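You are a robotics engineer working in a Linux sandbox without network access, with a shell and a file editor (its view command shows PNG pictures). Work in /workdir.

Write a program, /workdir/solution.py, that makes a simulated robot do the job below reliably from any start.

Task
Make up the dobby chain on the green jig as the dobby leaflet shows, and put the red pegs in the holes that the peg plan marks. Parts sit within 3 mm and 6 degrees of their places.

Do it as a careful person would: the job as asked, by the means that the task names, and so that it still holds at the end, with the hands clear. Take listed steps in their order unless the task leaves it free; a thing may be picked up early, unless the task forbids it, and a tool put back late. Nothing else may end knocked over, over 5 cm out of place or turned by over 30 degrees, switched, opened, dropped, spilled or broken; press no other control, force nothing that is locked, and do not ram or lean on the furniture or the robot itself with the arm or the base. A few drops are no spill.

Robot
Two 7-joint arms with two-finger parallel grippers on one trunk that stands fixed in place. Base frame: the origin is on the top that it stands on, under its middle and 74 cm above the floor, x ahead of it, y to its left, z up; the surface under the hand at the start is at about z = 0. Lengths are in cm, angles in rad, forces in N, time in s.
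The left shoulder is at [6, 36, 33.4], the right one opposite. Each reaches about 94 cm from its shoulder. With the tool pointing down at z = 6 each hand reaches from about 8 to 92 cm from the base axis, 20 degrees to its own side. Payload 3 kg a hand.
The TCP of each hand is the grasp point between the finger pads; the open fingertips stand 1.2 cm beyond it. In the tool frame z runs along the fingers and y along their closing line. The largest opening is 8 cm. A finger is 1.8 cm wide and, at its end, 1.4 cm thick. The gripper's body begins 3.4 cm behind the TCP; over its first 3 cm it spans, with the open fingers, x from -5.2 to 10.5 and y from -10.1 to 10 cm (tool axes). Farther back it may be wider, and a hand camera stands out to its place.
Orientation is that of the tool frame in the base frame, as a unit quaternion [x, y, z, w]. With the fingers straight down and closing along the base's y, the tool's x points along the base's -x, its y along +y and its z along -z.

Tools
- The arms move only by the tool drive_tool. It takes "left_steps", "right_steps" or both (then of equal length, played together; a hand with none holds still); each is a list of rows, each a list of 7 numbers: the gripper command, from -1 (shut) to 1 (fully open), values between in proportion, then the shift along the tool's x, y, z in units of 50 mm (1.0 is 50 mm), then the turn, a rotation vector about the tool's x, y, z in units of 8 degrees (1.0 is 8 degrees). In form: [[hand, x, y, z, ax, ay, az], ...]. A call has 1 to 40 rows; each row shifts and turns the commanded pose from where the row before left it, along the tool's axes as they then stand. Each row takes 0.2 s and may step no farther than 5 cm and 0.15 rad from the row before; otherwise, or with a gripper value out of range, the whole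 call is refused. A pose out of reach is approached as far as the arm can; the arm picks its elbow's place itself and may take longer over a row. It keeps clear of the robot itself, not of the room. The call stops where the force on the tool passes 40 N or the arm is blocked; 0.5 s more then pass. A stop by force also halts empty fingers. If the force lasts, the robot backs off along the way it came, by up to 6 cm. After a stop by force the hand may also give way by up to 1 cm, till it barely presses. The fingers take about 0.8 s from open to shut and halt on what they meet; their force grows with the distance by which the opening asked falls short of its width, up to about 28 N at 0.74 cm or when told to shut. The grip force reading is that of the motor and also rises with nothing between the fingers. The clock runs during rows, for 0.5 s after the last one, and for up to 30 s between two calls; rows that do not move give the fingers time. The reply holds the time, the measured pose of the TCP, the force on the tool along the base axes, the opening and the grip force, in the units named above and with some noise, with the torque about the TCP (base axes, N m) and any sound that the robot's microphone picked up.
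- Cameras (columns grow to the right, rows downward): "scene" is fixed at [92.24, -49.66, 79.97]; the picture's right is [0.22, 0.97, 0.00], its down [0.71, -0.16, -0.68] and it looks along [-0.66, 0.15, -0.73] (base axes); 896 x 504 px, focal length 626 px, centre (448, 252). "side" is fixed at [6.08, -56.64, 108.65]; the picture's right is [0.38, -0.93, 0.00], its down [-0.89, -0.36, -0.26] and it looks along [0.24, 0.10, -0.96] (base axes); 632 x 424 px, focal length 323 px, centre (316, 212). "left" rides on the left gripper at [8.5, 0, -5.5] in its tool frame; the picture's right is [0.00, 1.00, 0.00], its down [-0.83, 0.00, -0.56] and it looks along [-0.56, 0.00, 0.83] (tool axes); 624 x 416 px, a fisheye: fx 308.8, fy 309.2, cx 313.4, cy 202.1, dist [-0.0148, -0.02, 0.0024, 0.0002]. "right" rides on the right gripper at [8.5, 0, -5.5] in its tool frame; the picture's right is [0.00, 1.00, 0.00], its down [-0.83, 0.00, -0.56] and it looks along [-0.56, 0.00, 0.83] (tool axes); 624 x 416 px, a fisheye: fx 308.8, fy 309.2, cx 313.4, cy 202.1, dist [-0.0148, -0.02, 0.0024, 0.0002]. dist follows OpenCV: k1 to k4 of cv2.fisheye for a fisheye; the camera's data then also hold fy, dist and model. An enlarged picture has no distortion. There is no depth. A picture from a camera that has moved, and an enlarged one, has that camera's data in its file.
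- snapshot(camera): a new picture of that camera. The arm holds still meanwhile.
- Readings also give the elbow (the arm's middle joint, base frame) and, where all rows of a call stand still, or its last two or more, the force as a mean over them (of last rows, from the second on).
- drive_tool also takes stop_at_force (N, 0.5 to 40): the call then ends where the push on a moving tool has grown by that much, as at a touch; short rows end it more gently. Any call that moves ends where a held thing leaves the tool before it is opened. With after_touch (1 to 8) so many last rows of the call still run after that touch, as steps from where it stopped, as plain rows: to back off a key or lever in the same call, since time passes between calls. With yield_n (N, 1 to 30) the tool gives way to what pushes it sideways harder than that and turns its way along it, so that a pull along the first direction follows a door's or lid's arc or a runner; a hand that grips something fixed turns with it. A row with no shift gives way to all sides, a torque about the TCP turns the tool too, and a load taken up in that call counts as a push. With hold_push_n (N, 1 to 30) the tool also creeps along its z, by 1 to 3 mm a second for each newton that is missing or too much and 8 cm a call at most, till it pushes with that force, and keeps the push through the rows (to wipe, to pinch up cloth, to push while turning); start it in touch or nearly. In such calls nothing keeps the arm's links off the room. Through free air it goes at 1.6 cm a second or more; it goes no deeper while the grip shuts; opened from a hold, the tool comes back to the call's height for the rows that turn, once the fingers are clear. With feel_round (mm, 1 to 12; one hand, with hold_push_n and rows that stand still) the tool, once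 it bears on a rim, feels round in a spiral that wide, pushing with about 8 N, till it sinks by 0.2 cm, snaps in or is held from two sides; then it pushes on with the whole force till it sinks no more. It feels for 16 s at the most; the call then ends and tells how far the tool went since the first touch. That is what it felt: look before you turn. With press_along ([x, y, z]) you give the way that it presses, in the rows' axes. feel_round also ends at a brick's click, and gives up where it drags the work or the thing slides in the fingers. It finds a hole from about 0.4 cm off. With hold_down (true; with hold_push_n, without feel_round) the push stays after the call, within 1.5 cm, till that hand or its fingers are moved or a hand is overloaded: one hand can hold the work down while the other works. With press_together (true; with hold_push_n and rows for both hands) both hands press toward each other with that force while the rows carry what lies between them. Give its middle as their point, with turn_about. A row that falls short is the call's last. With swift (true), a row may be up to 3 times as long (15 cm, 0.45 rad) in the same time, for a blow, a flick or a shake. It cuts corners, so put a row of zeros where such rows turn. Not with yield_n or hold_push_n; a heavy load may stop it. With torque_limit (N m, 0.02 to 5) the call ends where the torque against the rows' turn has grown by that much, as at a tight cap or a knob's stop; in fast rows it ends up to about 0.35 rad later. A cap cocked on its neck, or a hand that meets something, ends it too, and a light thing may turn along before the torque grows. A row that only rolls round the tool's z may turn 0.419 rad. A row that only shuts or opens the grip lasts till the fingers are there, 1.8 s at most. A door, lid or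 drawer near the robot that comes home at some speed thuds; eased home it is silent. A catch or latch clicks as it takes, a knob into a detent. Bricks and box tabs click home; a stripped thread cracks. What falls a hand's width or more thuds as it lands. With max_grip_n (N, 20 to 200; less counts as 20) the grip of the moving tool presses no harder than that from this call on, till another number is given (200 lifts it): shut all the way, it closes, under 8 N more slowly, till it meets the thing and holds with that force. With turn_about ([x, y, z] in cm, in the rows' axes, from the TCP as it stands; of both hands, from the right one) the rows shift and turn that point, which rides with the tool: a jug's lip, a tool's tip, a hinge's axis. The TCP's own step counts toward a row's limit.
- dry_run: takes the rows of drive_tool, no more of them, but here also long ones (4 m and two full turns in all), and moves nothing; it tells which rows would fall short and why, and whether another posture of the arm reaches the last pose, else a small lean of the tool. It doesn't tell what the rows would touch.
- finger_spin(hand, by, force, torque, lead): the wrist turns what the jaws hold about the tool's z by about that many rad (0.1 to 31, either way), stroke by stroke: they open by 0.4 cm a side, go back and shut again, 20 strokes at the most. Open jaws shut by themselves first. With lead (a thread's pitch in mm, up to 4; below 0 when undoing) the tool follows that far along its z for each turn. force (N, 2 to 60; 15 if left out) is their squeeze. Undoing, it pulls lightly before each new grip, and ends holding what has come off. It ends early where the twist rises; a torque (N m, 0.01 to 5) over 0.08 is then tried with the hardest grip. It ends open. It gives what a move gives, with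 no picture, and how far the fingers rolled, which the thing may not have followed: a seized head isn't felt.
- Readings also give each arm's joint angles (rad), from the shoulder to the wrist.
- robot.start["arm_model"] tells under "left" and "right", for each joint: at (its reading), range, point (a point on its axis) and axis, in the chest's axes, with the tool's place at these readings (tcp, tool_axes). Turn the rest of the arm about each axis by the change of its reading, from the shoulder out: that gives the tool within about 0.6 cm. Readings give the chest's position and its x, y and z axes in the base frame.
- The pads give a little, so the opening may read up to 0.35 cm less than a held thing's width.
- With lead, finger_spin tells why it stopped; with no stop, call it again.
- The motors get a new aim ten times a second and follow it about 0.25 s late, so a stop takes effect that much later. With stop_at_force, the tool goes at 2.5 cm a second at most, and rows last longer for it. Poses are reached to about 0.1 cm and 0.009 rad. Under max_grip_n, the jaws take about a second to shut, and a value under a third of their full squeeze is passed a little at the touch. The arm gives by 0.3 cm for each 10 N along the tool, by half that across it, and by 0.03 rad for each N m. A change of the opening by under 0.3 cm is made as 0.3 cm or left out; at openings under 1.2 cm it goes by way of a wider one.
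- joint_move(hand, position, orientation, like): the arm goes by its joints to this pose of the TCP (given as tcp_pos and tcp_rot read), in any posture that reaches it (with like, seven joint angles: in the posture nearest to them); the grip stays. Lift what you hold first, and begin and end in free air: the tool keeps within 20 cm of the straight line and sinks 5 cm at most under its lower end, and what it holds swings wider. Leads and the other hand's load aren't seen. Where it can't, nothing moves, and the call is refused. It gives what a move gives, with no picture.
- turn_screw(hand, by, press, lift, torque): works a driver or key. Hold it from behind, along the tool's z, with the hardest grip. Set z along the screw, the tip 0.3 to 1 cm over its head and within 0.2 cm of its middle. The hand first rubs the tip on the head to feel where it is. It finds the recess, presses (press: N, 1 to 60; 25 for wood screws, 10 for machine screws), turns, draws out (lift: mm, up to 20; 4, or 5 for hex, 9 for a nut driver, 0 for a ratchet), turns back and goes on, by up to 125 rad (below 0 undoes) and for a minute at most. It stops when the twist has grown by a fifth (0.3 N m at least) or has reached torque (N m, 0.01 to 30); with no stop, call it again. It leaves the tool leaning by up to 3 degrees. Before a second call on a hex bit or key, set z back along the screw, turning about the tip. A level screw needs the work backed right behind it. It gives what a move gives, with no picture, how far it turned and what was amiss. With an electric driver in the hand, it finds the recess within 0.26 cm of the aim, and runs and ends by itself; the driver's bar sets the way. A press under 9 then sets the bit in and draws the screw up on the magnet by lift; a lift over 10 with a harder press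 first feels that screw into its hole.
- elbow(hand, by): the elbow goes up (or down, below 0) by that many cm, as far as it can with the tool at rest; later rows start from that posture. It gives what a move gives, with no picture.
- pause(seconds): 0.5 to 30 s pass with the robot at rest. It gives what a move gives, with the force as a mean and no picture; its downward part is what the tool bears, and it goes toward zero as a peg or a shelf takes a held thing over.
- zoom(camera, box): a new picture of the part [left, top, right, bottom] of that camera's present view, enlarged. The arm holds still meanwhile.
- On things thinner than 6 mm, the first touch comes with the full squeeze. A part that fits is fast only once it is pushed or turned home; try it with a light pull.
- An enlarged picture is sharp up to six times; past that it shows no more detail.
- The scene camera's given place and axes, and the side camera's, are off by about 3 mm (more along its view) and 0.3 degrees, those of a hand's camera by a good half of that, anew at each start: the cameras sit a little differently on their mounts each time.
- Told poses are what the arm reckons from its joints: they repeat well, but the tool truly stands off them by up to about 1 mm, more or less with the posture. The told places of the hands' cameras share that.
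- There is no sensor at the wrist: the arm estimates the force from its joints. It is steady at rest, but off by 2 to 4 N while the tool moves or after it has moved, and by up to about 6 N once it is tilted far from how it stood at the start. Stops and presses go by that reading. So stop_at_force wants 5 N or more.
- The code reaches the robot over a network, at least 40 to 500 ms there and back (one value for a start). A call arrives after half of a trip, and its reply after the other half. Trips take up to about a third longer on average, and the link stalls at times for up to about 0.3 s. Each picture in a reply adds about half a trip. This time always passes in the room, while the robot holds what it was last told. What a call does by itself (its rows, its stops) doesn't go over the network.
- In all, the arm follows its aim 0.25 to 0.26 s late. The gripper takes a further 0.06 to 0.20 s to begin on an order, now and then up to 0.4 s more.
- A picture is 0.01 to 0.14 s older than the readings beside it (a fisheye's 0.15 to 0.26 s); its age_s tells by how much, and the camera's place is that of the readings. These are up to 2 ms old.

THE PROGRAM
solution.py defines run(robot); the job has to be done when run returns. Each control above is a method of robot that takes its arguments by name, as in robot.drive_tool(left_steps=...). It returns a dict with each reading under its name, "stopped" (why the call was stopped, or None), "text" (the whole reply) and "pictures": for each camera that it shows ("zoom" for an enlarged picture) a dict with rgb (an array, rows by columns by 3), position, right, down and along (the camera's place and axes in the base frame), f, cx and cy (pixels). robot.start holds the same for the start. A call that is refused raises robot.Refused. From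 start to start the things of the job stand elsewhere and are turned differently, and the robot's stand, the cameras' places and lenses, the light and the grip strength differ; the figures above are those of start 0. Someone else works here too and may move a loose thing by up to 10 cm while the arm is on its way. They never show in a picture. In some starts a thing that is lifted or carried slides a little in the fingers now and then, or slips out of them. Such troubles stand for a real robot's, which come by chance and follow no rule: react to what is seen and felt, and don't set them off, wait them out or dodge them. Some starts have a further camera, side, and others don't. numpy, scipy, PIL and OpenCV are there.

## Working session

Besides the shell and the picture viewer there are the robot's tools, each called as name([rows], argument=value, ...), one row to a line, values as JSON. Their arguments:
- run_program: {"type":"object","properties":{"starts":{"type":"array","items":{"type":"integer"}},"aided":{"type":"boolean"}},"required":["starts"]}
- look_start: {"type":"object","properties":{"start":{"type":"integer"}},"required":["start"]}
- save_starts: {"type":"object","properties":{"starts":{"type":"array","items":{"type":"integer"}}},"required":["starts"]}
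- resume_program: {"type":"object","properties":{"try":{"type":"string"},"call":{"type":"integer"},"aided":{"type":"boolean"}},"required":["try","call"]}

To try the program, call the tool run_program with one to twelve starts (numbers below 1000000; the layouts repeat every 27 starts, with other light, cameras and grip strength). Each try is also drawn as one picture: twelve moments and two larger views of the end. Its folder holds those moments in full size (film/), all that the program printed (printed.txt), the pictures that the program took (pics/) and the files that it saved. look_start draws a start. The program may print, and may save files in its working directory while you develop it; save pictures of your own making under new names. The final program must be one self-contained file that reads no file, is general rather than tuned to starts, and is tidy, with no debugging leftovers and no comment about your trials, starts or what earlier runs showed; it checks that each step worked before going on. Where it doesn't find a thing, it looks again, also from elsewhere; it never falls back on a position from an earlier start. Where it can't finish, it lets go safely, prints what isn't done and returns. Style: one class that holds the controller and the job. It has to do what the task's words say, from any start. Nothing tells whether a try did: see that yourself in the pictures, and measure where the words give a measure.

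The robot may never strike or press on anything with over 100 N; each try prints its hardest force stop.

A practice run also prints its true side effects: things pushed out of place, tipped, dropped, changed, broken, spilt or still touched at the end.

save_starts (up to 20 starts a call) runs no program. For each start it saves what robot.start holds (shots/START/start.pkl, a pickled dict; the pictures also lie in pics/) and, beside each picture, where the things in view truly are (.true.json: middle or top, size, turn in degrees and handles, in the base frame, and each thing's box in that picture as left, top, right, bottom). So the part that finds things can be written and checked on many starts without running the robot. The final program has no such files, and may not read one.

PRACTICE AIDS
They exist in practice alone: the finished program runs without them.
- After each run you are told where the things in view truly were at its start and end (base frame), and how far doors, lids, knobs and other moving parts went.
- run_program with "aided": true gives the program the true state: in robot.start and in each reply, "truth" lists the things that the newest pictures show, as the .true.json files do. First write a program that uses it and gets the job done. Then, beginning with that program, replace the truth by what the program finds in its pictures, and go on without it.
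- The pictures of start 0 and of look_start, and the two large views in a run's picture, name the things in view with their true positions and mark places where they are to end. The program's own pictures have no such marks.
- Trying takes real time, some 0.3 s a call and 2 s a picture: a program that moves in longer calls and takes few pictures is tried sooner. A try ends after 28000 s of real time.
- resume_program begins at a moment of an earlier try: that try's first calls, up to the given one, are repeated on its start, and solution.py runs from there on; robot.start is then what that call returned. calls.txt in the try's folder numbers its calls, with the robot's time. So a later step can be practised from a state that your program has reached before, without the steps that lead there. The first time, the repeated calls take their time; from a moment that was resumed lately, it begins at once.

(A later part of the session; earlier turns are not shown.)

```bash
cd /workdir && ls src dev runs | head -100 && wc -l src/*.py && cat dev/build.sh
```

```text
dev:
base.py
build.sh
c1.py
c2.py
c3.py
c4.py
c5.py
cam.py
d3.py
data.py
data2.py
dbg.py
dry.pkl
dry2.pkl
e1.py
e2.py
ev.sh
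exp_dry.py
exp_finger.py
exp_jm.py
exp_jm2.py
exp_survey.py
fixed.pkl
g1.py
g2.py
g3.py
g4.py
h1.py
h2.py
h3.py
i1.py
i2.py
i3.py
i4.py
j1.py
j2.py
j3.py
k1.py
k2.py
k3.py
kin.py
lg.sh
lst.py
m.py
mkres.py
mock.py
n1.py
o1.py
o1.txt
o10.py
o2.py
o2.txt
o3.py
o4.py
o5.py
o6.py
o7.py
o8.py
o9.py
p1.py
p2.py
p3.py
p4.py
p5.py
p6.py
p7.py
pin.pkl
pin.py
pin2.py
q1.py
q10.py
q11.py
q12.py
q2.py
q3.py
q4.py
q5.py
q6.py
q7.py
q8.py
q9.py
r1.py
res.py
s1.py
sh.py
short.py
sph.py
sph2.py
src_023
src_028
state0.pkl
state1.pkl
state11.pkl
state13.pkl
state15.pkl
state16.pkl
state17.pkl
state21.pkl
state22.pkl
   113 src/10_head.py
   233 src/20_robot.py
   145 src/30_camera.py
   186 src/40_things.py
   313 src/50_finding.py
   238 src/55_handling.py
   184 src/60_motion.py
   200 src/65_seeing.py
   188 src/70_planning.py
   360 src/80_job.py
  2160 total
#!/bin/bash
cd /workdir; cat src/*.py "$@" > solution.py
```

```bash
cd /workdir && cat src/10_head.py src/20_robot.py src/30_camera.py src/40_things.py
```

```text
"""Make up the dobby chain on the green jig and peg it as the peg plan shows.

Lengths are in cm and poses are 4x4 matrices in the base frame.
"""
from itertools import product
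from types import SimpleNamespace as Record

import cv2
import numpy as np
from scipy import ndimage
from scipy.spatial import ConvexHull
from scipy.spatial.distance import cdist
from scipy.spatial.transform import Rotation


# ---------------------------------------------------------------- geometry

X, Y, Z = np.eye(3)


def shift(x=0.0, y=0.0, z=0.0):
    pose = np.eye(4)
    pose[:3, 3] = x, y, z
    return pose


def turn(axis, degrees):
    i, j = {"x": (1, 2), "y": (2, 0), "z": (0, 1)}[axis]
    pose = np.eye(4)
    pose[i, i] = pose[j, j] = np.cos(np.radians(degrees))
    pose[j, i] = np.sin(np.radians(degrees))
    pose[i, j] = -pose[j, i]
    return pose


def inverse(pose):
    return np.linalg.inv(pose)


def yaw_of(pose):
    return np.degrees(np.arctan2(pose[1, 0], pose[0, 0]))


def carry(pose, points):
    """Points of a frame, or of a stack of frames, in the parent frame."""
    return np.asarray(points) @ np.swapaxes(pose[..., :3, :3], -1, -2) + pose[..., None, :3, 3]


def unit(vectors):
    return vectors / np.maximum(np.linalg.norm(vectors, axis=-1, keepdims=True), 1e-9)


def difference(start, goal):
    """Shift and rotation vector, in base axes, from one pose to another."""
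    spin = goal[..., :3, :3] @ np.swapaxes(start[..., :3, :3], -1, -2)
    return goal[..., :3, 3] - start[..., :3, 3], Rotation.from_matrix(spin).as_rotvec()


def between(start, goal, count):
    """Evenly spaced poses from start to goal, both included."""
    way, spin = difference(start, goal)
    share = np.linspace(0, 1, count)[:, None]
    poses = np.tile(start, (count, 1, 1))
    poses[:, :3, 3] += share * way
    poses[:, :3, :3] = Rotation.from_rotvec(share * spin).as_matrix() @ start[:3, :3]
    return poses


def lattice(*axes):
    return np.array(list(product(*axes)), float)


def box(pose, half, rounding=0.0):
    return Record(pose=pose, half=np.array(half, float) - rounding, rounding=rounding)


def block(xs, ys, zs, rounding=0.0):
    """A box along the axes, given by its limits."""
    limits = np.array([xs, ys, zs], float)
    return box(shift(*limits.mean(1)), np.ptp(limits, axis=1) / 2, rounding)


def moved(pose, boxes):
    return [Record(pose=pose @ b.pose, half=b.half, rounding=b.rounding) for b in boxes]


def box_distance(points, boxes, reach=np.inf):
    """Signed distance of each point to the nearest box; boxes beyond reach may be left out."""
    flat = points.reshape(-1, 3)
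    low, high = flat.min(0, initial=np.inf), flat.max(0, initial=-np.inf)
    nearest = np.full(len(flat), 1e3)
    for b in boxes:
        axes, centre = b.pose[:3, :3], b.pose[:3, 3]
        extent = np.abs(axes) @ b.half + b.rounding + reach
        if np.all(centre + extent > low) and np.all(centre - extent < high):
            over = np.abs((flat - centre) @ axes) - b.half
            outside = np.maximum(over, 0)
            distance = np.sqrt(np.einsum("ij,ij->i", outside, outside))
            inside = distance == 0
            distance[inside] = over[inside].max(1)
            np.minimum(nearest, distance - b.rounding, out=nearest)
    return nearest.reshape(points.shape[:-1])


def clearance(poses, balls, boxes):
    """For each pose of a body made of balls (x, y, z, radius), its least distance to the boxes."""
    return (box_distance(carry(poses, balls[..., :3]), boxes, 8.0) - balls[..., 3]).min(-1)


def balls_at(points, radius):
    return np.c_[points, np.full(len(points), radius)]


# ---------------------------------------------------------------- the robot

HANDS = ("right", "left")
OTHER = {"right": "left", "left": "right"}
MIRROR = {"right": np.eye(4), "left": np.diag([1.0, -1, 1, 1])}
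DOWN = np.diag([-1.0, 1, -1, 1])
ARM_BASE = shift(6, -36, 0.1)
# Modified Denavit-Hartenberg rows (a, d, alpha) of the right arm; the left is its mirror image.
DH = ((0, 33.3, 0), (0, 0, -90), (0, 31.6, 90), (8.25, 0, 90), (-8.25, 38.4, -90), (0, 0, 90),
      (8.8, 0, 90))
JOINT_FRAMES = [turn("x", alpha) @ shift(a, 0, d) for a, d, alpha in DH]
JOINT_SIGN = np.array([1, 1, 1, -1, 1, -1, 1.0])
JOINT_ZERO = np.array([0, 0, 0, 0, 0, np.pi, 0])
JOINT_RANGE = np.array([[-2.862, -1.727, -2.862, 0.105, -2.862, -0.575, -3.647],
                        [2.862, 1.727, 2.862, 3.036, 2.862, 3.124, 2.076]])
FLANGE_TO_TOOL = shift(z=20.7) @ turn("z", 180)
PARKED = np.array([-1.5, -0.4, 0, 2.4, 0, 1.1, -1.5])
CAMERA_TILT = 34.2
CAMERA_MOUNT = shift(8.5, 0, -5.5) @ turn("y", -CAMERA_TILT) @ turn("z", 90)
FINGER_TIP = 1.2
PADS_TO_TOOL = shift(z=0.9 - FINGER_TIP)

# The arm's links as balls: link, centre in that link's frame, radius.
ARM_BALLS = np.array([
    (0, 0, 0, 3, 7.3), (0, 0, 0, 9, 6.2), (0, -6, 0, 4, 8.0), (0, -12, 0, 3, 7.0),
    (1, 0, 0, -17, 5.7), (1, 0, -1, -12, 5.7), (1, 0, -4, -6, 5.3), (1, 0, -7.5, 0, 5.7),
    (1, 0, -3, 0, 5.7), (2, 0, 0, 3, 5.7), (2, 0, 0, 7.5, 5.7), (2, 0, -6, 4, 5.3),
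    (2, 0, -12, 1, 5.7), (2, 0, -17, 0, 5.7), (3, 0, 0, -10, 5.7), (3, 2, 1, -6, 5.5),
    (3, 8.25, 6, 0, 5.5), (3, 8.25, 2, 0, 5.5), (3, 5, 4, -3, 5.3), (4, 0, 0, 2, 5.5),
    (4, 0, 0, 6, 5.5), (4, -4, 3, 4, 5.3), (4, -8.25, 9.5, 0, 5.7), (4, -7, 6, 1, 5.5),
    (5, 0, 0, -22, 5.7), (5, 0, 3, -18, 5.0), (5, 0, 7, -14, 3.8), (5, 0, 8.5, -10, 3.5),
    (5, 0, 9, -6, 3.8), (5, 0, 8, 0, 5.0), (5, 0, 5, 0, 5.0), (6, 0, 0, 1, 4.8),
    (6, 4.5, 0, 1, 5.0), (6, 8.8, 4, 0, 5.2), (6, 8.8, -1, 0, 4.6)])
ARM_LINK, ARM_RADIUS = ARM_BALLS[:, 0].astype(int), ARM_BALLS[:, 4]
SHOULDER = (ARM_LINK == 1) & (ARM_BALLS[:, 3] > -10)
# The gripper's body, wrist and camera in the tool frame.
PALM_BALLS = np.vstack([
    balls_at(lattice((-1, 1), np.linspace(-9.2, 9.2, 15), (-4.4,)), 1.05),
    balls_at(lattice((0,), np.linspace(-8.2, 8.2, 9), (-6.5, -9.5)), 2.25),
    balls_at(lattice((-4.4,), (-0.8, 0.8), (-5.3, -7.5)), 1.0),
    [(0, 0, -13, 4.6), (0, 0, -17, 4.6), (0, 6, -13.5, 3.2), (0, -6, -13.5, 3.2),
     (9.3, 0, -6.6, 2.4), (6.3, 0, -8, 1.3), (3.5, 0, -9.3, 1.6)]])
# Points all over one finger, which thickens toward its root.
FINGER_BALLS = np.array([(x, depth * np.interp(z, (-3.4, -2.4, -1.3, -0.6), (2.65, 2.3, 1.6, 1.45)), z, 0)
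                         for x, depth, z in lattice((-0.9, -0.3, 0.3, 0.9), (0, 0.5, 1), np.linspace(FINGER_TIP, -3.4, 8))])
# The whole hand in few balls, for long moves.
COARSE_HAND = np.vstack([
    balls_at(lattice((0,), (-7.5, -2.5, 2.5, 7.5), (-6.3, -11.5)), 3.7),
    balls_at(lattice((0,), (-4.5, 0, 4.5), (-1.0,)), 2.6),
    [(0, 0, -16, 4.8), (9.3, 0, -6.6, 2.4), (5, 0, -8.6, 2.0), (-3.8, 0, -6.4, 2.6)]])
# The table, the camera mast between the arms and the arms' own feet.
FIXTURES = [
    block((-60, 130), (-200, 200), (-30, 0)),
    *(box(turn("z", yaw), (5.2, 2.2, 5.5)) for yaw in range(0, 180, 45)),
    block((-3, 3), (-3, 3), (0, 9)), block((-10, 7.5), (-3, 3), (8.8, 12)),
    box(shift(-6.6, 0, 40) @ turn("y", -12.4), (2.6, 2.6, 34), 2.0),
    block((-22, -4), (-10, 10), (60, 80)),
    block((-10, 4.5), (26.3, 45.7), (-1, 2.5)), block((-10, 4.5), (-45.7, -26.3), (-1, 2.5)),
    block((-12, 13.3), (28.7, 43.3), (-8, 12), 7.2), block((-12, 13.3), (-43.3, -28.7), (-8, 12), 7.2)]
REAR_EDGE = -4.0
# Long moves keep over the things on the table and away from the furniture round it.
AIRWAY = [block((-60, 130), (-200, 200), (-30, 6)), block((-90, -26), (-200, 200), (0, 150)),
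          block((73, 130), (-200, 200), (0, 150))]


def card_zone(first, last):
    """The space at the back of the table, between two values of y, where cards may lean."""
    return box(shift(45, (first + last) / 2) @ turn("y", 22) @ shift(15, 0, 15), (15, (last - first) / 2, 18))


def neighbours(y):
    """The space that other work may take up on both sides of a jig at this y."""
    return [card_zone(-200, y - 58), card_zone(y + 52, 200),
            block((-12, 75), (-200, y - 66), (0, 18)), block((-12, 75), (y + 62, 200), (0, 18))]


def spread(opening, fixed, moving):
    """The balls of a hand, given on one side and with the fingers shut, at an opening or at each of several."""
    balls = np.vstack([fixed, moving, moving * (1, -1, 1, 1)])
    sides = np.repeat((0, 0.5, -0.5), (len(fixed), len(moving), len(moving)))
    return balls + np.multiply.outer(opening, np.outer(sides, (0, 1, 0, 0)))


def finger_balls(opening):
    return spread(opening, np.zeros((0, 4)), FINGER_BALLS)


def hand_balls(opening):
    return spread(opening, PALM_BALLS + (0, 0, 0, 0.3), FINGER_BALLS)


def hand_boxes(opening):
    """A hand as boxes in its tool frame, the fingers first."""
    fingers = [block((-0.9, 0.9), sorted((side * opening / 2, side * (opening / 2 + thick))), span)
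               for side in (-1, 1) for thick, span in ((1.55, (-1.2, FINGER_TIP)), (2.7, (-3.4, -1.2)))]
    return fingers + [block((-2.2, 2.2), (-10.3, 10.3), (-12, -3.4)), block((-5.4, 0), (-1.8, 1.8), (-8.5, -4.3)),
                      block((2, 11.7), (-2.4, 2.4), (-11, -4.2), 1.5), block((-4.6, 4.6), (-9, 9), (-22, -10), 3)]


def about_z(angles):
    poses = np.tile(np.eye(4), (len(angles), 1, 1))
    poses[:, 0, 0] = poses[:, 1, 1] = np.cos(angles)
    poses[:, 1, 0] = np.sin(angles)
    poses[:, 0, 1] = -poses[:, 1, 0]
    return poses


def link_frames(hand, postures):
    """Frames of links 0 to 7 and of the tool, for each row of joint readings."""
    angles = np.atleast_2d(postures) * JOINT_SIGN + JOINT_ZERO
    frames = [np.tile(MIRROR[hand] @ ARM_BASE, (len(angles), 1, 1))]
    for joint, fixed in enumerate(JOINT_FRAMES):
        frames.append(frames[-1] @ fixed @ about_z(angles[:, joint]))
    frames.append(frames[-1] @ FLANGE_TO_TOOL @ MIRROR[hand])
    return np.stack(frames, 1)


def arm_points(frames):
    frames = frames[:, ARM_LINK]
    return np.einsum("nbij,bj->nbi", frames[..., :3, :3], ARM_BALLS[:, 1:4]) + frames[..., :3, 3]


def whole_arm(hand, posture, balls=COARSE_HAND):
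    """An arm with its hand as balls in the base frame."""
    frames = link_frames(hand, posture)
    points = np.vstack([arm_points(frames)[0], carry(frames[0, 8], balls[:, :3])])
    return np.c_[points, np.r_[ARM_RADIUS, balls[:, 3]]]


def ball_gap(points, radii, balls):
    """For each set of balls in a stack, the least gap to a set of fixed balls."""
    gaps = cdist(points.reshape(-1, 3), balls[:, :3]) - balls[:, 3]
    return (gaps.min(1).reshape(points.shape[:2]) - radii).min(1)


def limit_margin(postures):
    return np.minimum(postures - JOINT_RANGE[0], JOINT_RANGE[1] - postures).min(-1)


def postures_for(hand, tool, samples=60):
    """Joint readings that give this tool pose, in closed form for sampled wrist rolls."""
    flange = inverse(ARM_BASE) @ MIRROR[hand] @ tool @ MIRROR[hand] @ inverse(FLANGE_TO_TOOL)
    q7 = np.linspace(*JOINT_RANGE[:, 6], samples)
    wrist = flange @ about_z(-q7) @ inverse(JOINT_FRAMES[6])
    shoulder = (inverse(wrist) @ [0, 0, 33.3, 1])[:, :3]
    upper, lower = np.hypot(31.6, 8.25), np.hypot(38.4, 8.25)
    found = []
    with np.errstate(invalid="ignore"):
        elbow = np.arccos((upper ** 2 + lower ** 2 - (shoulder ** 2).sum(1)) / (2 * upper * lower))
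        q4 = elbow - np.pi - np.arctan2(8.25, 31.6) - np.arctan2(8.25, 38.4)
        across = 8.25 - 8.25 * np.cos(q4) - 31.6 * np.sin(q4)
        along = 8.25 * np.sin(q4) - 31.6 * np.cos(q4) - 38.4
        spread = np.arccos(along / np.hypot(shoulder[:, 0], shoulder[:, 1]))
        for wrist_side in (1, -1):
            q6 = np.arctan2(shoulder[:, 0], shoulder[:, 1]) + wrist_side * spread
            sixth = JOINT_FRAMES[5] @ about_z(q6)
            seen = np.einsum("nij,nj->ni", sixth[:, :3, :3], shoulder)
            q5 = np.arctan2(0, across) - np.arctan2(seen[:, 1], seen[:, 0])
            forearm = JOINT_FRAMES[3] @ about_z(q4) @ JOINT_FRAMES[4] @ about_z(q5) @ sixth
            third = wrist[:, :3, :3] @ np.swapaxes(forearm[:, :3, :3], 1, 2)
            for side in (1, -1):
                q1 = np.arctan2(side * third[:, 1, 2], side * third[:, 0, 2])
                q2 = side * np.arccos(np.clip(third[:, 2, 2], -1, 1))
                q3 = np.arctan2(side * third[:, 2, 1], -side * third[:, 2, 0])
                postures = (np.c_[q1, q2, q3, q4, q5, q6, q7] - JOINT_ZERO) * JOINT_SIGN
                postures[:, :6] = (postures[:, :6] + np.pi) % (2 * np.pi) - np.pi
                found.append(postures[limit_margin(postures) > 0.05])
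    found = np.concatenate(found)
    found = found[np.argsort(awkwardness(found))]
    if len(found) > 1:
        # With the forearm square to the tool the roll samples skip the upright postures.
        middles = (found[0] + found[1:6]) / 2
        middles = middles[np.abs(middles - found[0]).max(1) < 1.1]
        found = np.vstack([found, follow(hand, middles, tool)])
    return found[np.isfinite(found[:, 0])]


def follow(hand, postures, tool):
    """Where the least joint motion takes these postures on the way to a nearby tool pose.

    A posture that can't get there comes back as NaN.
    """
    postures = np.array(postures, ndmin=2)
    if not len(postures):
        return postures
    goal = MIRROR[hand] @ tool @ MIRROR[hand]
    for _ in range(30):
        frames = link_frames("right", postures)
        way, spin = difference(frames[:, 8], goal)
        error = np.c_[way, 30 * spin]
        size = np.linalg.norm(error, axis=1, keepdims=True)
        if size.max() < 0.05:
            break
        axes = frames[:, 1:8, :3, 2] * JOINT_SIGN[:, None]
        levers = frames[:, 8:, :3, 3] - frames[:, 1:8, :3, 3]
        rates = np.concatenate([np.cross(axes, levers), 30 * axes], 2)
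        step = error * np.minimum(1, 2.5 / np.maximum(size, 1e-9))
        damped = np.swapaxes(rates, 1, 2) @ rates + 2.0 * np.eye(6)
        postures += (rates @ np.linalg.solve(damped, step[..., None]))[..., 0]
    postures[(size[:, 0] > 0.1) | (limit_margin(postures) < 0.04)] = np.nan
    return postures


def column_clearance(tools, opening):
    """Room left between a hand and the arms' upright columns, less what its controller keeps."""
    palm = np.array([(0, 8, -4.9, 12.7), (8.9, 0.4, -7, 12.3), (-5.9, 1.8, -4.1, 9.6)])
    guards = spread(opening, np.vstack([palm, palm * (1, -1, 1, 1)]), np.array([(0, 0.9, 0.4, 11.6)]))
    x, y, z = np.moveaxis(carry(tools, guards[..., :3]), -1, 0)
    distance = np.linalg.norm([x - ARM_BASE[0, 3], np.abs(y) + ARM_BASE[1, 3], np.maximum(z - 30, 0)], axis=0)
    return (distance - guards[..., 3]).min(-1) - 0.3


def self_clearance(frames, arm, palm):
    """Room left between an arm's far and near links, less what its controller keeps."""
    def gap(points, radii, chosen):
        distance = np.linalg.norm(points[:, :, None] - arm[:, None, chosen], axis=-1)
        return (distance - radii[:, None] - ARM_RADIUS[chosen]).min((1, 2))

    wrist = ARM_LINK >= 5
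    low_palm = COARSE_HAND[:, 2] > -10
    return np.min([gap(arm[:, wrist], ARM_RADIUS[wrist], ARM_LINK <= 2) - 2.0,
< truncated lines 335-406 >
...[..., None] * way - centre, axis=-1) < radius
    return blocked


def camera_poses(point, distance, leans, sides=range(0, 360, 45)):
    """Tool poses from which the hand's camera looks at a point, the easiest first.

    The camera leans away from the plumb line by one of leans, toward one of the bearings in sides.
    """
    poses = []
    for lean, side, yaw in product(leans, sides, range(-150, 181, 30)):
        if lean or side == sides[0]:
            attitude = turn("z", side) @ turn("y", lean) @ turn("z", yaw - side) @ DOWN
            camera = shift(*point) @ attitude @ turn("z", 90) @ shift(z=-distance)
            tool = camera @ inverse(CAMERA_MOUNT)
            poses.append((lean + 0.15 * abs(yaw) + 20 * tool[2, 2], tool))
    return [tool for _, tool in sorted(poses, key=lambda entry: entry[0])]


def hand_blocks(tool, opening):
    """The parts of a hand that hide things from its own camera."""
    inner = opening / 2 - 0.05
    fingers = [block((-0.95, 1.1), sorted((side * inner, side * (inner + thick))), span)
               for side in (-1, 1) for thick, span in ((1.7, (-0.6, 1.25)), (2.8, (-3.4, -0.6)))]
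    return moved(tool, fingers + [block((-2.2, 2.2), (-11, 11), (-12, -3.3))])


def in_picture(view, pixels, border=3):
    height, width = view.rgb.shape[:2]
    inside = np.all((pixels > border) & (pixels < (width - 1 - border, height - 1 - border)), -1)
    if view.fisheye is not None:
        inside &= np.linalg.norm(pixels - view.centre, axis=-1) < 0.48 * width
    return inside


def visible(view, points, boxes=()):
    seen = in_picture(view, project(view, points))
    seen[seen] = ~hidden(view.origin, points[seen], [*view.blocks, *boxes], view.balls)
    return seen


def sample(image, pixels):
    pixels = np.clip(pixels, -1e4, 1e4).astype(np.float32)
    return cv2.remap(image, pixels[..., 0], pixels[..., 1], cv2.INTER_LINEAR,
                     borderMode=cv2.BORDER_REPLICATE)


def ramp(value, low, high):
    return np.clip((value - low) / (high - low), 0, 1)


def hues(rgb):
    """Log ratios red to green and green to blue, and the log of green."""
    logs = np.log(cv2.GaussianBlur(rgb.astype(np.float32), (0, 0), 0.8) + 8)
    return logs[..., 0] - logs[..., 1], logs[..., 1] - logs[..., 2], logs[..., 1]


def table_hue(rgb):
    """The hue and brightness of the blue table top, which tell a camera's colour cast and exposure."""
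    red, yellow, light = hues(rgb)
    bluish = (yellow < np.percentile(yellow, 25)) & (red < 0.1) & (light > 3.5) & (rgb[..., 2] < 250)
    return np.median(red[bluish]), np.median(yellow[bluish]), np.median(light[bluish])


def colour_maps(rgb, cast):
    """How much each pixel looks like each material, from 0 to 1."""
    red, yellow, light = hues(rgb)
    red, yellow = red - cast[0], yellow - cast[1]
    lead = yellow - red
    wood = ramp(red, 0.08, 0.16) * ramp(yellow, 0.28, 0.36) * ramp(lead, 0.0, 0.07) * ramp(lead, 0.36, 0.27)
    # Where the whole picture is overexposed, wood and paper burn out; otherwise only glints on brass do.
    burnt = ramp(cast[2], 4.85, 5.1) * ramp(light, 5.45, 5.53)
    wood = np.maximum(wood, burnt * ramp(red, 0.04, 0.1) * ramp(lead, 0.36, 0.27))
    glare = ramp(light, 5.3, 5.42) * ramp(red, 0.04, 0.1) * (1 - wood)
    return {
        "red": ramp(lead, -0.2, -0.5),
        "brass": np.maximum(ramp(lead, 0.22, 0.36) * ramp(red, 0.03, 0.12), glare),
        "wood": wood,
        "brown": ramp(lead, 0.07, 0.01) * ramp(lead, -0.35, -0.2) * ramp(yellow, 0.18, 0.28),
        "green": ramp(yellow, 0.12, 0.22) * ramp(red, 0.1, 0.02),
        "pale": (ramp(yellow, 0.04, 0.1) * ramp(red, 0.0, 0.06) * ramp(light, 4.7, 4.95)
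                 * np.maximum(ramp(lead, -0.1, 0), burnt)),
        "warm": ramp(red + yellow, 0.05, 0.3),
        "dark": ramp(light, 5.4, 3.2)}


# ---------------------------------------------------------------- the things of the job

def ring(radius, z, x=0.0, y=0.0, count=24):
    angles = np.linspace(0, 2 * np.pi, count, endpoint=False)
    return np.c_[x + radius * np.cos(angles), y + radius * np.sin(angles), np.full(count, z)]


def piece(colour, spacing, *corners, normal=None):
    """A convex piece of a model; a flat one has a normal and shows only from that side."""
    return Record(colour=colour, spacing=spacing, corners=np.vstack(corners), normal=normal)


def link_rim(z, inset=0.0):
    return np.vstack([ring(0.43 - inset, z, x, y, 16) for x in (-1.59, 1.59) for y in (-0.16, 0.16)])


LAG_HALF = np.array([10.8, 1.3, 0.9])
PEG_HOLES = np.array([7.0, 4.2, 1.4, -1.4, -4.2, -7.0])
PIN_HOLES = lattice((-9.6, 9.6), (-0.7, 0.7))
LAG_HOLES = ([piece("dark", 0.17, ring(0.38, 0.9, x), normal=Z) for x in PEG_HOLES]
             + [piece("dark", 0.15, ring(0.225, 0.9, x, y), normal=Z) for x, y in PIN_HOLES])
LAG_TOP = [piece("wood", 0.3, lattice((-1, 1), (-1, 1), (1,)) * LAG_HALF, normal=Z)] + LAG_HOLES
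# Each part has its origin in its middle and z up as it sits in the chain; long parts lie along x.
MODELS = {
    "lag": [piece("wood", 0.6, lattice((-1, 1), (-1, 1), (-1, 1)) * LAG_HALF)] + LAG_HOLES,
    "link": [piece("brass", 0.2, link_rim(0.2), link_rim(1.07), link_rim(1.11, 0.04)),
             piece("brass", 0.2, link_rim(1.11, 0.02), normal=Z), piece("brass", 0.2, link_rim(0.2), normal=-Z)]
            + [piece("brass", 0.2, lattice((-1.9, 1.9), (0.59 * side,), (0.2, 1.1)), normal=side * Y) for side in (-1, 1)]
            + [piece("warm", 0.2, ring(0.185, 0.2, x, 0, 12), ring(0.185, -0.95, x, 0, 12),
                     ring(0.09, -1.1, x, 0, 12)) for x in (-1.5, 1.5)],
    "peg": [piece("red", 0.12, ring(0.6, -0.4), ring(0.6, 1.66), ring(0.55, 1.76), ring(0.44, 1.8)),
            piece("wood", 0.12, ring(0.35, -0.4), ring(0.35, -1.62), ring(0.2, -1.8))],
    "jig": [piece("green", 1.5, lattice((-11.1, 9.4), (-12.2, 12.2), (0, 1.8))),
            piece("pale", 0.4, lattice((-10.9, -9.05), (-10, 10), (1.8,)), normal=Z)],
    "rack": [piece("brown", 0.8, lattice((-10.5, 10.5), (-3.95, 3.95), (0, 2.3)))]}
# A card's origin is under the middle of its lower edge; x runs back and the face leans that way.
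CARD_FACE = shift(z=0.3) @ turn("y", -60)
CARD_SIZES = {"leaflet": (29.7, 42.0), "plan": (20.4, 19.4)}
MODELS.update({name: [piece("pale", 0.8, carry(CARD_FACE, lattice((0, high), (-wide / 2, wide / 2), (0, -0.1))))]
               for name, (high, wide) in CARD_SIZES.items()})
# The marks of the peg plan: rows from the numbers upward, columns 1 to 6.
PLAN_MARKS = carry(CARD_FACE, lattice(4.8 + 3.47 * np.arange(4), 2.76 * (2.5 - np.arange(6)), (0,)))
# The finger pads of the open hand as its camera sees them, traced on the planes of their faces.
PAD_OUTLINE = np.array([(-0.86, -0.61), (0.79, -1.48), (2.31, -1.48), (2.31, -0.31), (0.74, 1.04),
                        (-0.31, 1.07), (-0.79, 0.79), (-0.89, 0.24)])
PAD_OFFSET = {"right": 0.0, "left": 0.09}
PADS = [piece("dark", 0.15, np.insert(PAD_OUTLINE, 1, side * 4.0, 1)) for side in (-1, 1)]

SLOTS = np.array([-6.6, -2.2, 2.2, 6.6])
BODIES = {
    "lag": [box(np.eye(4), LAG_HALF, 0.4)],
    "link": [block((-2, 2), (-0.6, 0.6), (0.2, 1.1), 0.2), block((-1.75, 1.75), (-0.3, 0.3), (-1.1, 0.6), 0.2)],
    "peg": [block((-0.6, 0.6), (-0.6, 0.6), (-1.9, 2.0), 0.58)],
    "jig": [block((-11.1, 9.4), (-12.2, 12.2), (-1, 1.8)), block((-1.1, 1.1), (-14.2, 14.2), (-1, 0.3)),
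            block((-0.5, 0.5), (-13.7, 13.7), (-1, 0.7)),
            block((-8.6, 8.6), (10.9, 12.2), (0, 2.8)), block((-8.6, 8.6), (-12.2, -10.9), (0, 2.8))]
           + [block((x - 0.85, x + 0.85), (y - 1.2, y + 1.2), (0, 2.6))
              for x in (-8.5, -4.4, 0, 4.4, 8.5) for y in (-9.2, 9.2)],
    "rack": [block((-10.6, 10.6), (-4.05, 4.05), (-1, 2.35))]}
BODIES.update({name: moved(CARD_FACE, [block((-1, high), (-wide / 2, wide / 2), (-3, 0.05))])
               + [block((1, high * 0.6), (-wide / 2, wide / 2), (-1, 1.5))]
               for name, (high, wide) in CARD_SIZES.items()})

# The ways a part may rest, by the height of its coloured body over the ground: that body's
# footprint and the poses that go with it. A pose that reaches below the ground needs a hole.
RESTS = {
    "lag": [(1.8, (21.6, 2.6), [shift(z=0.9), shift(z=0.9) @ turn("x", 180)]
             + [shift(z=1.3) @ turn("x", roll) for roll in (90, -90)])],
    "link": [(1.75, (4.0, 1.2), [shift(z=1.1)]),
             (0.55, (4.0, 1.1), [shift(z=-0.2), shift(z=1.1) @ turn("x", 180)]
              + [turn("z", yaw) @ shift(0, 0.65, 0.59) @ turn("x", 90) for yaw in (0, 180)])],
    "peg": [(2.0, (1.2, 1.2), [shift(z=1.8), shift(z=0.4)]),
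            (0.6, (2.2, 1.2), [turn("z", yaw) @ shift(-0.7, 0, 0.6) @ turn("y", 90) for yaw in (0, 180)])]}
KINDS = ("lag", "link", "peg")
COLOURS = {"lag": "wood", "link": "brass", "peg": "red"}
# Turns that leave a part as it was.
SPINS = {kind: np.array([turn("z", yaw) for yaw in range(0, 360, step)])
         for kind, step in zip(KINDS, (180, 180, 15))}
# Moves after which a part looks much as before.
LINK_FLIP = shift(z=1.3) @ turn("x", 180)
LOOK_ALIKES = {"lag": [shift(1.4 * n) for n in range(-6, 7) if n], "link": [LINK_FLIP], "peg": []}
# Ways in which a part that is propped on something may lean.
LEANS = {"lag": [],
         "link": [shift(z=0.65) @ turn("x", roll) @ shift(z=-0.65) for roll in (-50, 50)]
                 + [turn("y", -25), turn("y", 25)],
         "peg": [shift(z=0.7) @ turn(axis, lean) @ shift(z=-0.7) for axis in "xy" for lean in (-35, 35)]}
PART_BALLS = {"lag": balls_at(lattice(np.linspace(-10, 10, 11), (0,), (0,)), 1.6),
              "link": balls_at(lattice((-1.3, 0, 1.3), (0,), (-0.4, 0.5)), 0.8),
              "peg": balls_at(lattice((0,), (0,), (-1.2, 0, 1.2)), 0.7)}
# How far a part goes down from where it first meets its slot or holes.
SEAT_DEPTH = {"lag": 0.75, "link": 1.3, "peg": 1.4}


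def lowest(kind, pose):
    return min(carry(pose, part.corners)[:, 2].min() for part in MODELS[kind])


def grasp_table(kind, *families):
    """Tool poses in a part's frame, without those that only differ by a spin of the part.

    A family gives the faces that the pads hold, points, the closing line, the way down, how far the
    fingers reach down past the point, a penalty and the pitches of the tool about the closing line.
    """
    table = []
    for faces, points, closing, down, reach, penalty, pitches in families:
        for number, pitch, side in product(range(len(points)), pitches, (1, -1)):
            attitude = np.eye(4)
            attitude[:3, :3] = np.c_[np.cross(closing, down) * side, np.multiply(closing, side), down]
            corner = 0.9 * np.abs(turn("y", pitch)[2, :3]).sum()
            pads = shift(*points[number]) @ attitude @ shift(z=reach - corner)
            pose = pads @ turn("y", pitch) @ PADS_TO_TOOL
            if all(np.abs(SPINS[kind] @ known.pose - pose).max((1, 2)).min() > 1e-6 for known in table):
                table.append(Record(pose=pose, pads=pads, pitch=pitch, faces=faces, width=np.ptp(faces @ closing),
                                    penalty=penalty + 0.6 * number + (pitch / 32) ** 2))
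    return sorted(table, key=lambda grasp: grasp.penalty)


# Points on the pairs of faces by which parts can be held.
LAG_FLANKS = lattice(np.linspace(-10.8, 10.8, 37), (-1.3, 1.3), (-0.9, -0.3, 0.3, 0.9))
LAG_FLATS = lattice(np.linspace(-10.8, 10.8, 37), (-1.3, -0.45, 0.45, 1.3), (-0.9, 0.9))
LINK_FLANKS = lattice(np.linspace(-1.6, 1.6, 9), (-0.575, 0.575), (0.2, 0.65, 1.1))
LINK_ENDS = lattice((-2, 2), (-0.1, 0.1), (0.2, 0.65, 1.1))
LINK_FLATS = lattice(np.linspace(-1.2, 1.2, 7), (-0.5, 0, 0.5), (0.25, 1.1))
PEG_HEAD = lattice((0,), (-0.6, 0.6), np.linspace(-0.4, 1.7, 8))
PEG_SHANK = lattice((0,), (-0.35, 0.35), np.linspace(-1.6, -0.8, 5))
PEG_ENDS = lattice((0,), (0,), (-1.8, 1.8))
GRASPS = {
    "lag": grasp_table(
        "lag",
        (LAG_FLANKS, lattice((0, 3, 6, 8), (0,), (0.9,)), Y, -Z, 0.8, 0, (0, -15, 15, 30)),
        (LAG_FLANKS, lattice((3, 6), (0,), (0,)), Y, Z, 0.4, 2, (0, 20)),
        (LAG_FLATS, lattice((3, 6), (0,), (0,)), Z, Y, 0.2, 2, (0, 20))),
    "link": grasp_table(
        "link",
        (LINK_FLANKS, lattice((0, 0.5, 1.05), (0,), (1.1,)), Y, -Z, 0.72, 0, (0, -15, 15, 30, 44)),
        (LINK_FLANKS, lattice((1.05, 0), (0,), (1.1,)), Y, Z, -0.15, 2.5, (0, -15, 20, 40)),
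        (LINK_FLANKS, lattice((1.05, 1.7), (0,), (1.1,)), Y, Z, -0.42, 5, (0,)),
        (LINK_FLANKS, lattice((2,), (0,), (0.68,)), Y, -X, 0.85, 3, (0,)),
        (LINK_ENDS, lattice((0,), (0, 0.5), (1.1,)), X, -Z, 0.72, 2, (0, -15, 15, 30, 44)),
        (LINK_ENDS, lattice((0,), (0, 0.5), (1.1,)), X, Z, -0.15, 1.5, (0, -15, 20, 40)),
        (LINK_ENDS, lattice((0,), (0,), (0.68, 0.2, 1.15)), X, Y, 0.43, 1.5, (0, -15, 20, 40)),
        (LINK_FLATS, lattice((0,), (0,), (0.68,)), Z, Y, 0.43, 2, (0, -15, 20))),
    "peg": grasp_table(
        "peg",
        (PEG_HEAD, lattice((0,), (0,), (1.8,)), Y, -Z, 1.5, 0, (0, -20, -30, 15, 30, 42, 49, 54)),
        (PEG_HEAD, lattice((0,), (0,), (1.8,)), Y, -Z, 0.9, 1.5, (0, 20, 40)),
        (PEG_HEAD, lattice((0,), (0,), (1.1,)), Y, X, 0.46, 0.5, (38, 46, 54)),
        (PEG_HEAD, lattice((0,), (0,), (-0.3,)), Y, X, 0.46, 2, (0, -15, 20, 40, 50)),
        (PEG_SHANK, lattice((0,), (0,), (-1.6,)), Y, X, 0.46, 6, (0, -15, -20, 40)),
        (PEG_ENDS, lattice((0,), (0,), (0,)), Z, X, 0.46, 3.5, (0, 20, 40, 50)))}


def chain_places(jig, marks):
    """Where the parts belong, each with the slots and spots of the holes that take it."""
    slots = [jig @ shift(x, 0, 2.7) @ turn("z", 90) for x in SLOTS]
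    places = [("lag", slot, []) for slot in slots]
    for end, row in product((9.6, -9.6), range(3)):
        places.append(("link", jig @ shift(SLOTS[row] + 2.2, end, 3.4),
                       [(slots[row], (end, -0.7, 0.9)), (slots[row + 1], (end, 0.7, 0.9))]))
    for row, column in np.argwhere(marks):
        places.append(("peg", jig @ shift(SLOTS[row], PEG_HOLES[column], 4.0),
                       [(slots[row], (PEG_HOLES[column], 0, 0.9))]))
    return [Record(kind=kind, pose=pose, holes=holes) for kind, pose, holes in places]


def aligned(kind, pose, like):
    """The pose of a part, spun so as to be as near to another as it can."""
    spun = pose @ SPINS[kind]
    return spun[np.argmax((spun[:, :3, :3] * like[:3, :3]).sum((1, 2)))]


def sits_in(place, pose):
    way, spin = difference(place.pose, aligned(place.kind, pose, place.pose))
    askew = np.linalg.norm(spin[:2] if place.kind == "peg" else spin)
    return (np.hypot(*way[:2]) < 0.6 and abs(way[2]) < 0.4 * SEAT_DEPTH[place.kind]
            and askew < (0.04 if place.kind == "lag" else 0.2))


def unmoved(part, pose):
    """Whether a part that is seen in this pose lies as it did."""
    if part.place:
        return sits_in(part.place, pose)
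    before, now = (carry(either, PART_BALLS[part.kind][:, :3]) for either in (part.pose, pose))
    return cdist(before, now).min(1).max() < 0.4
```

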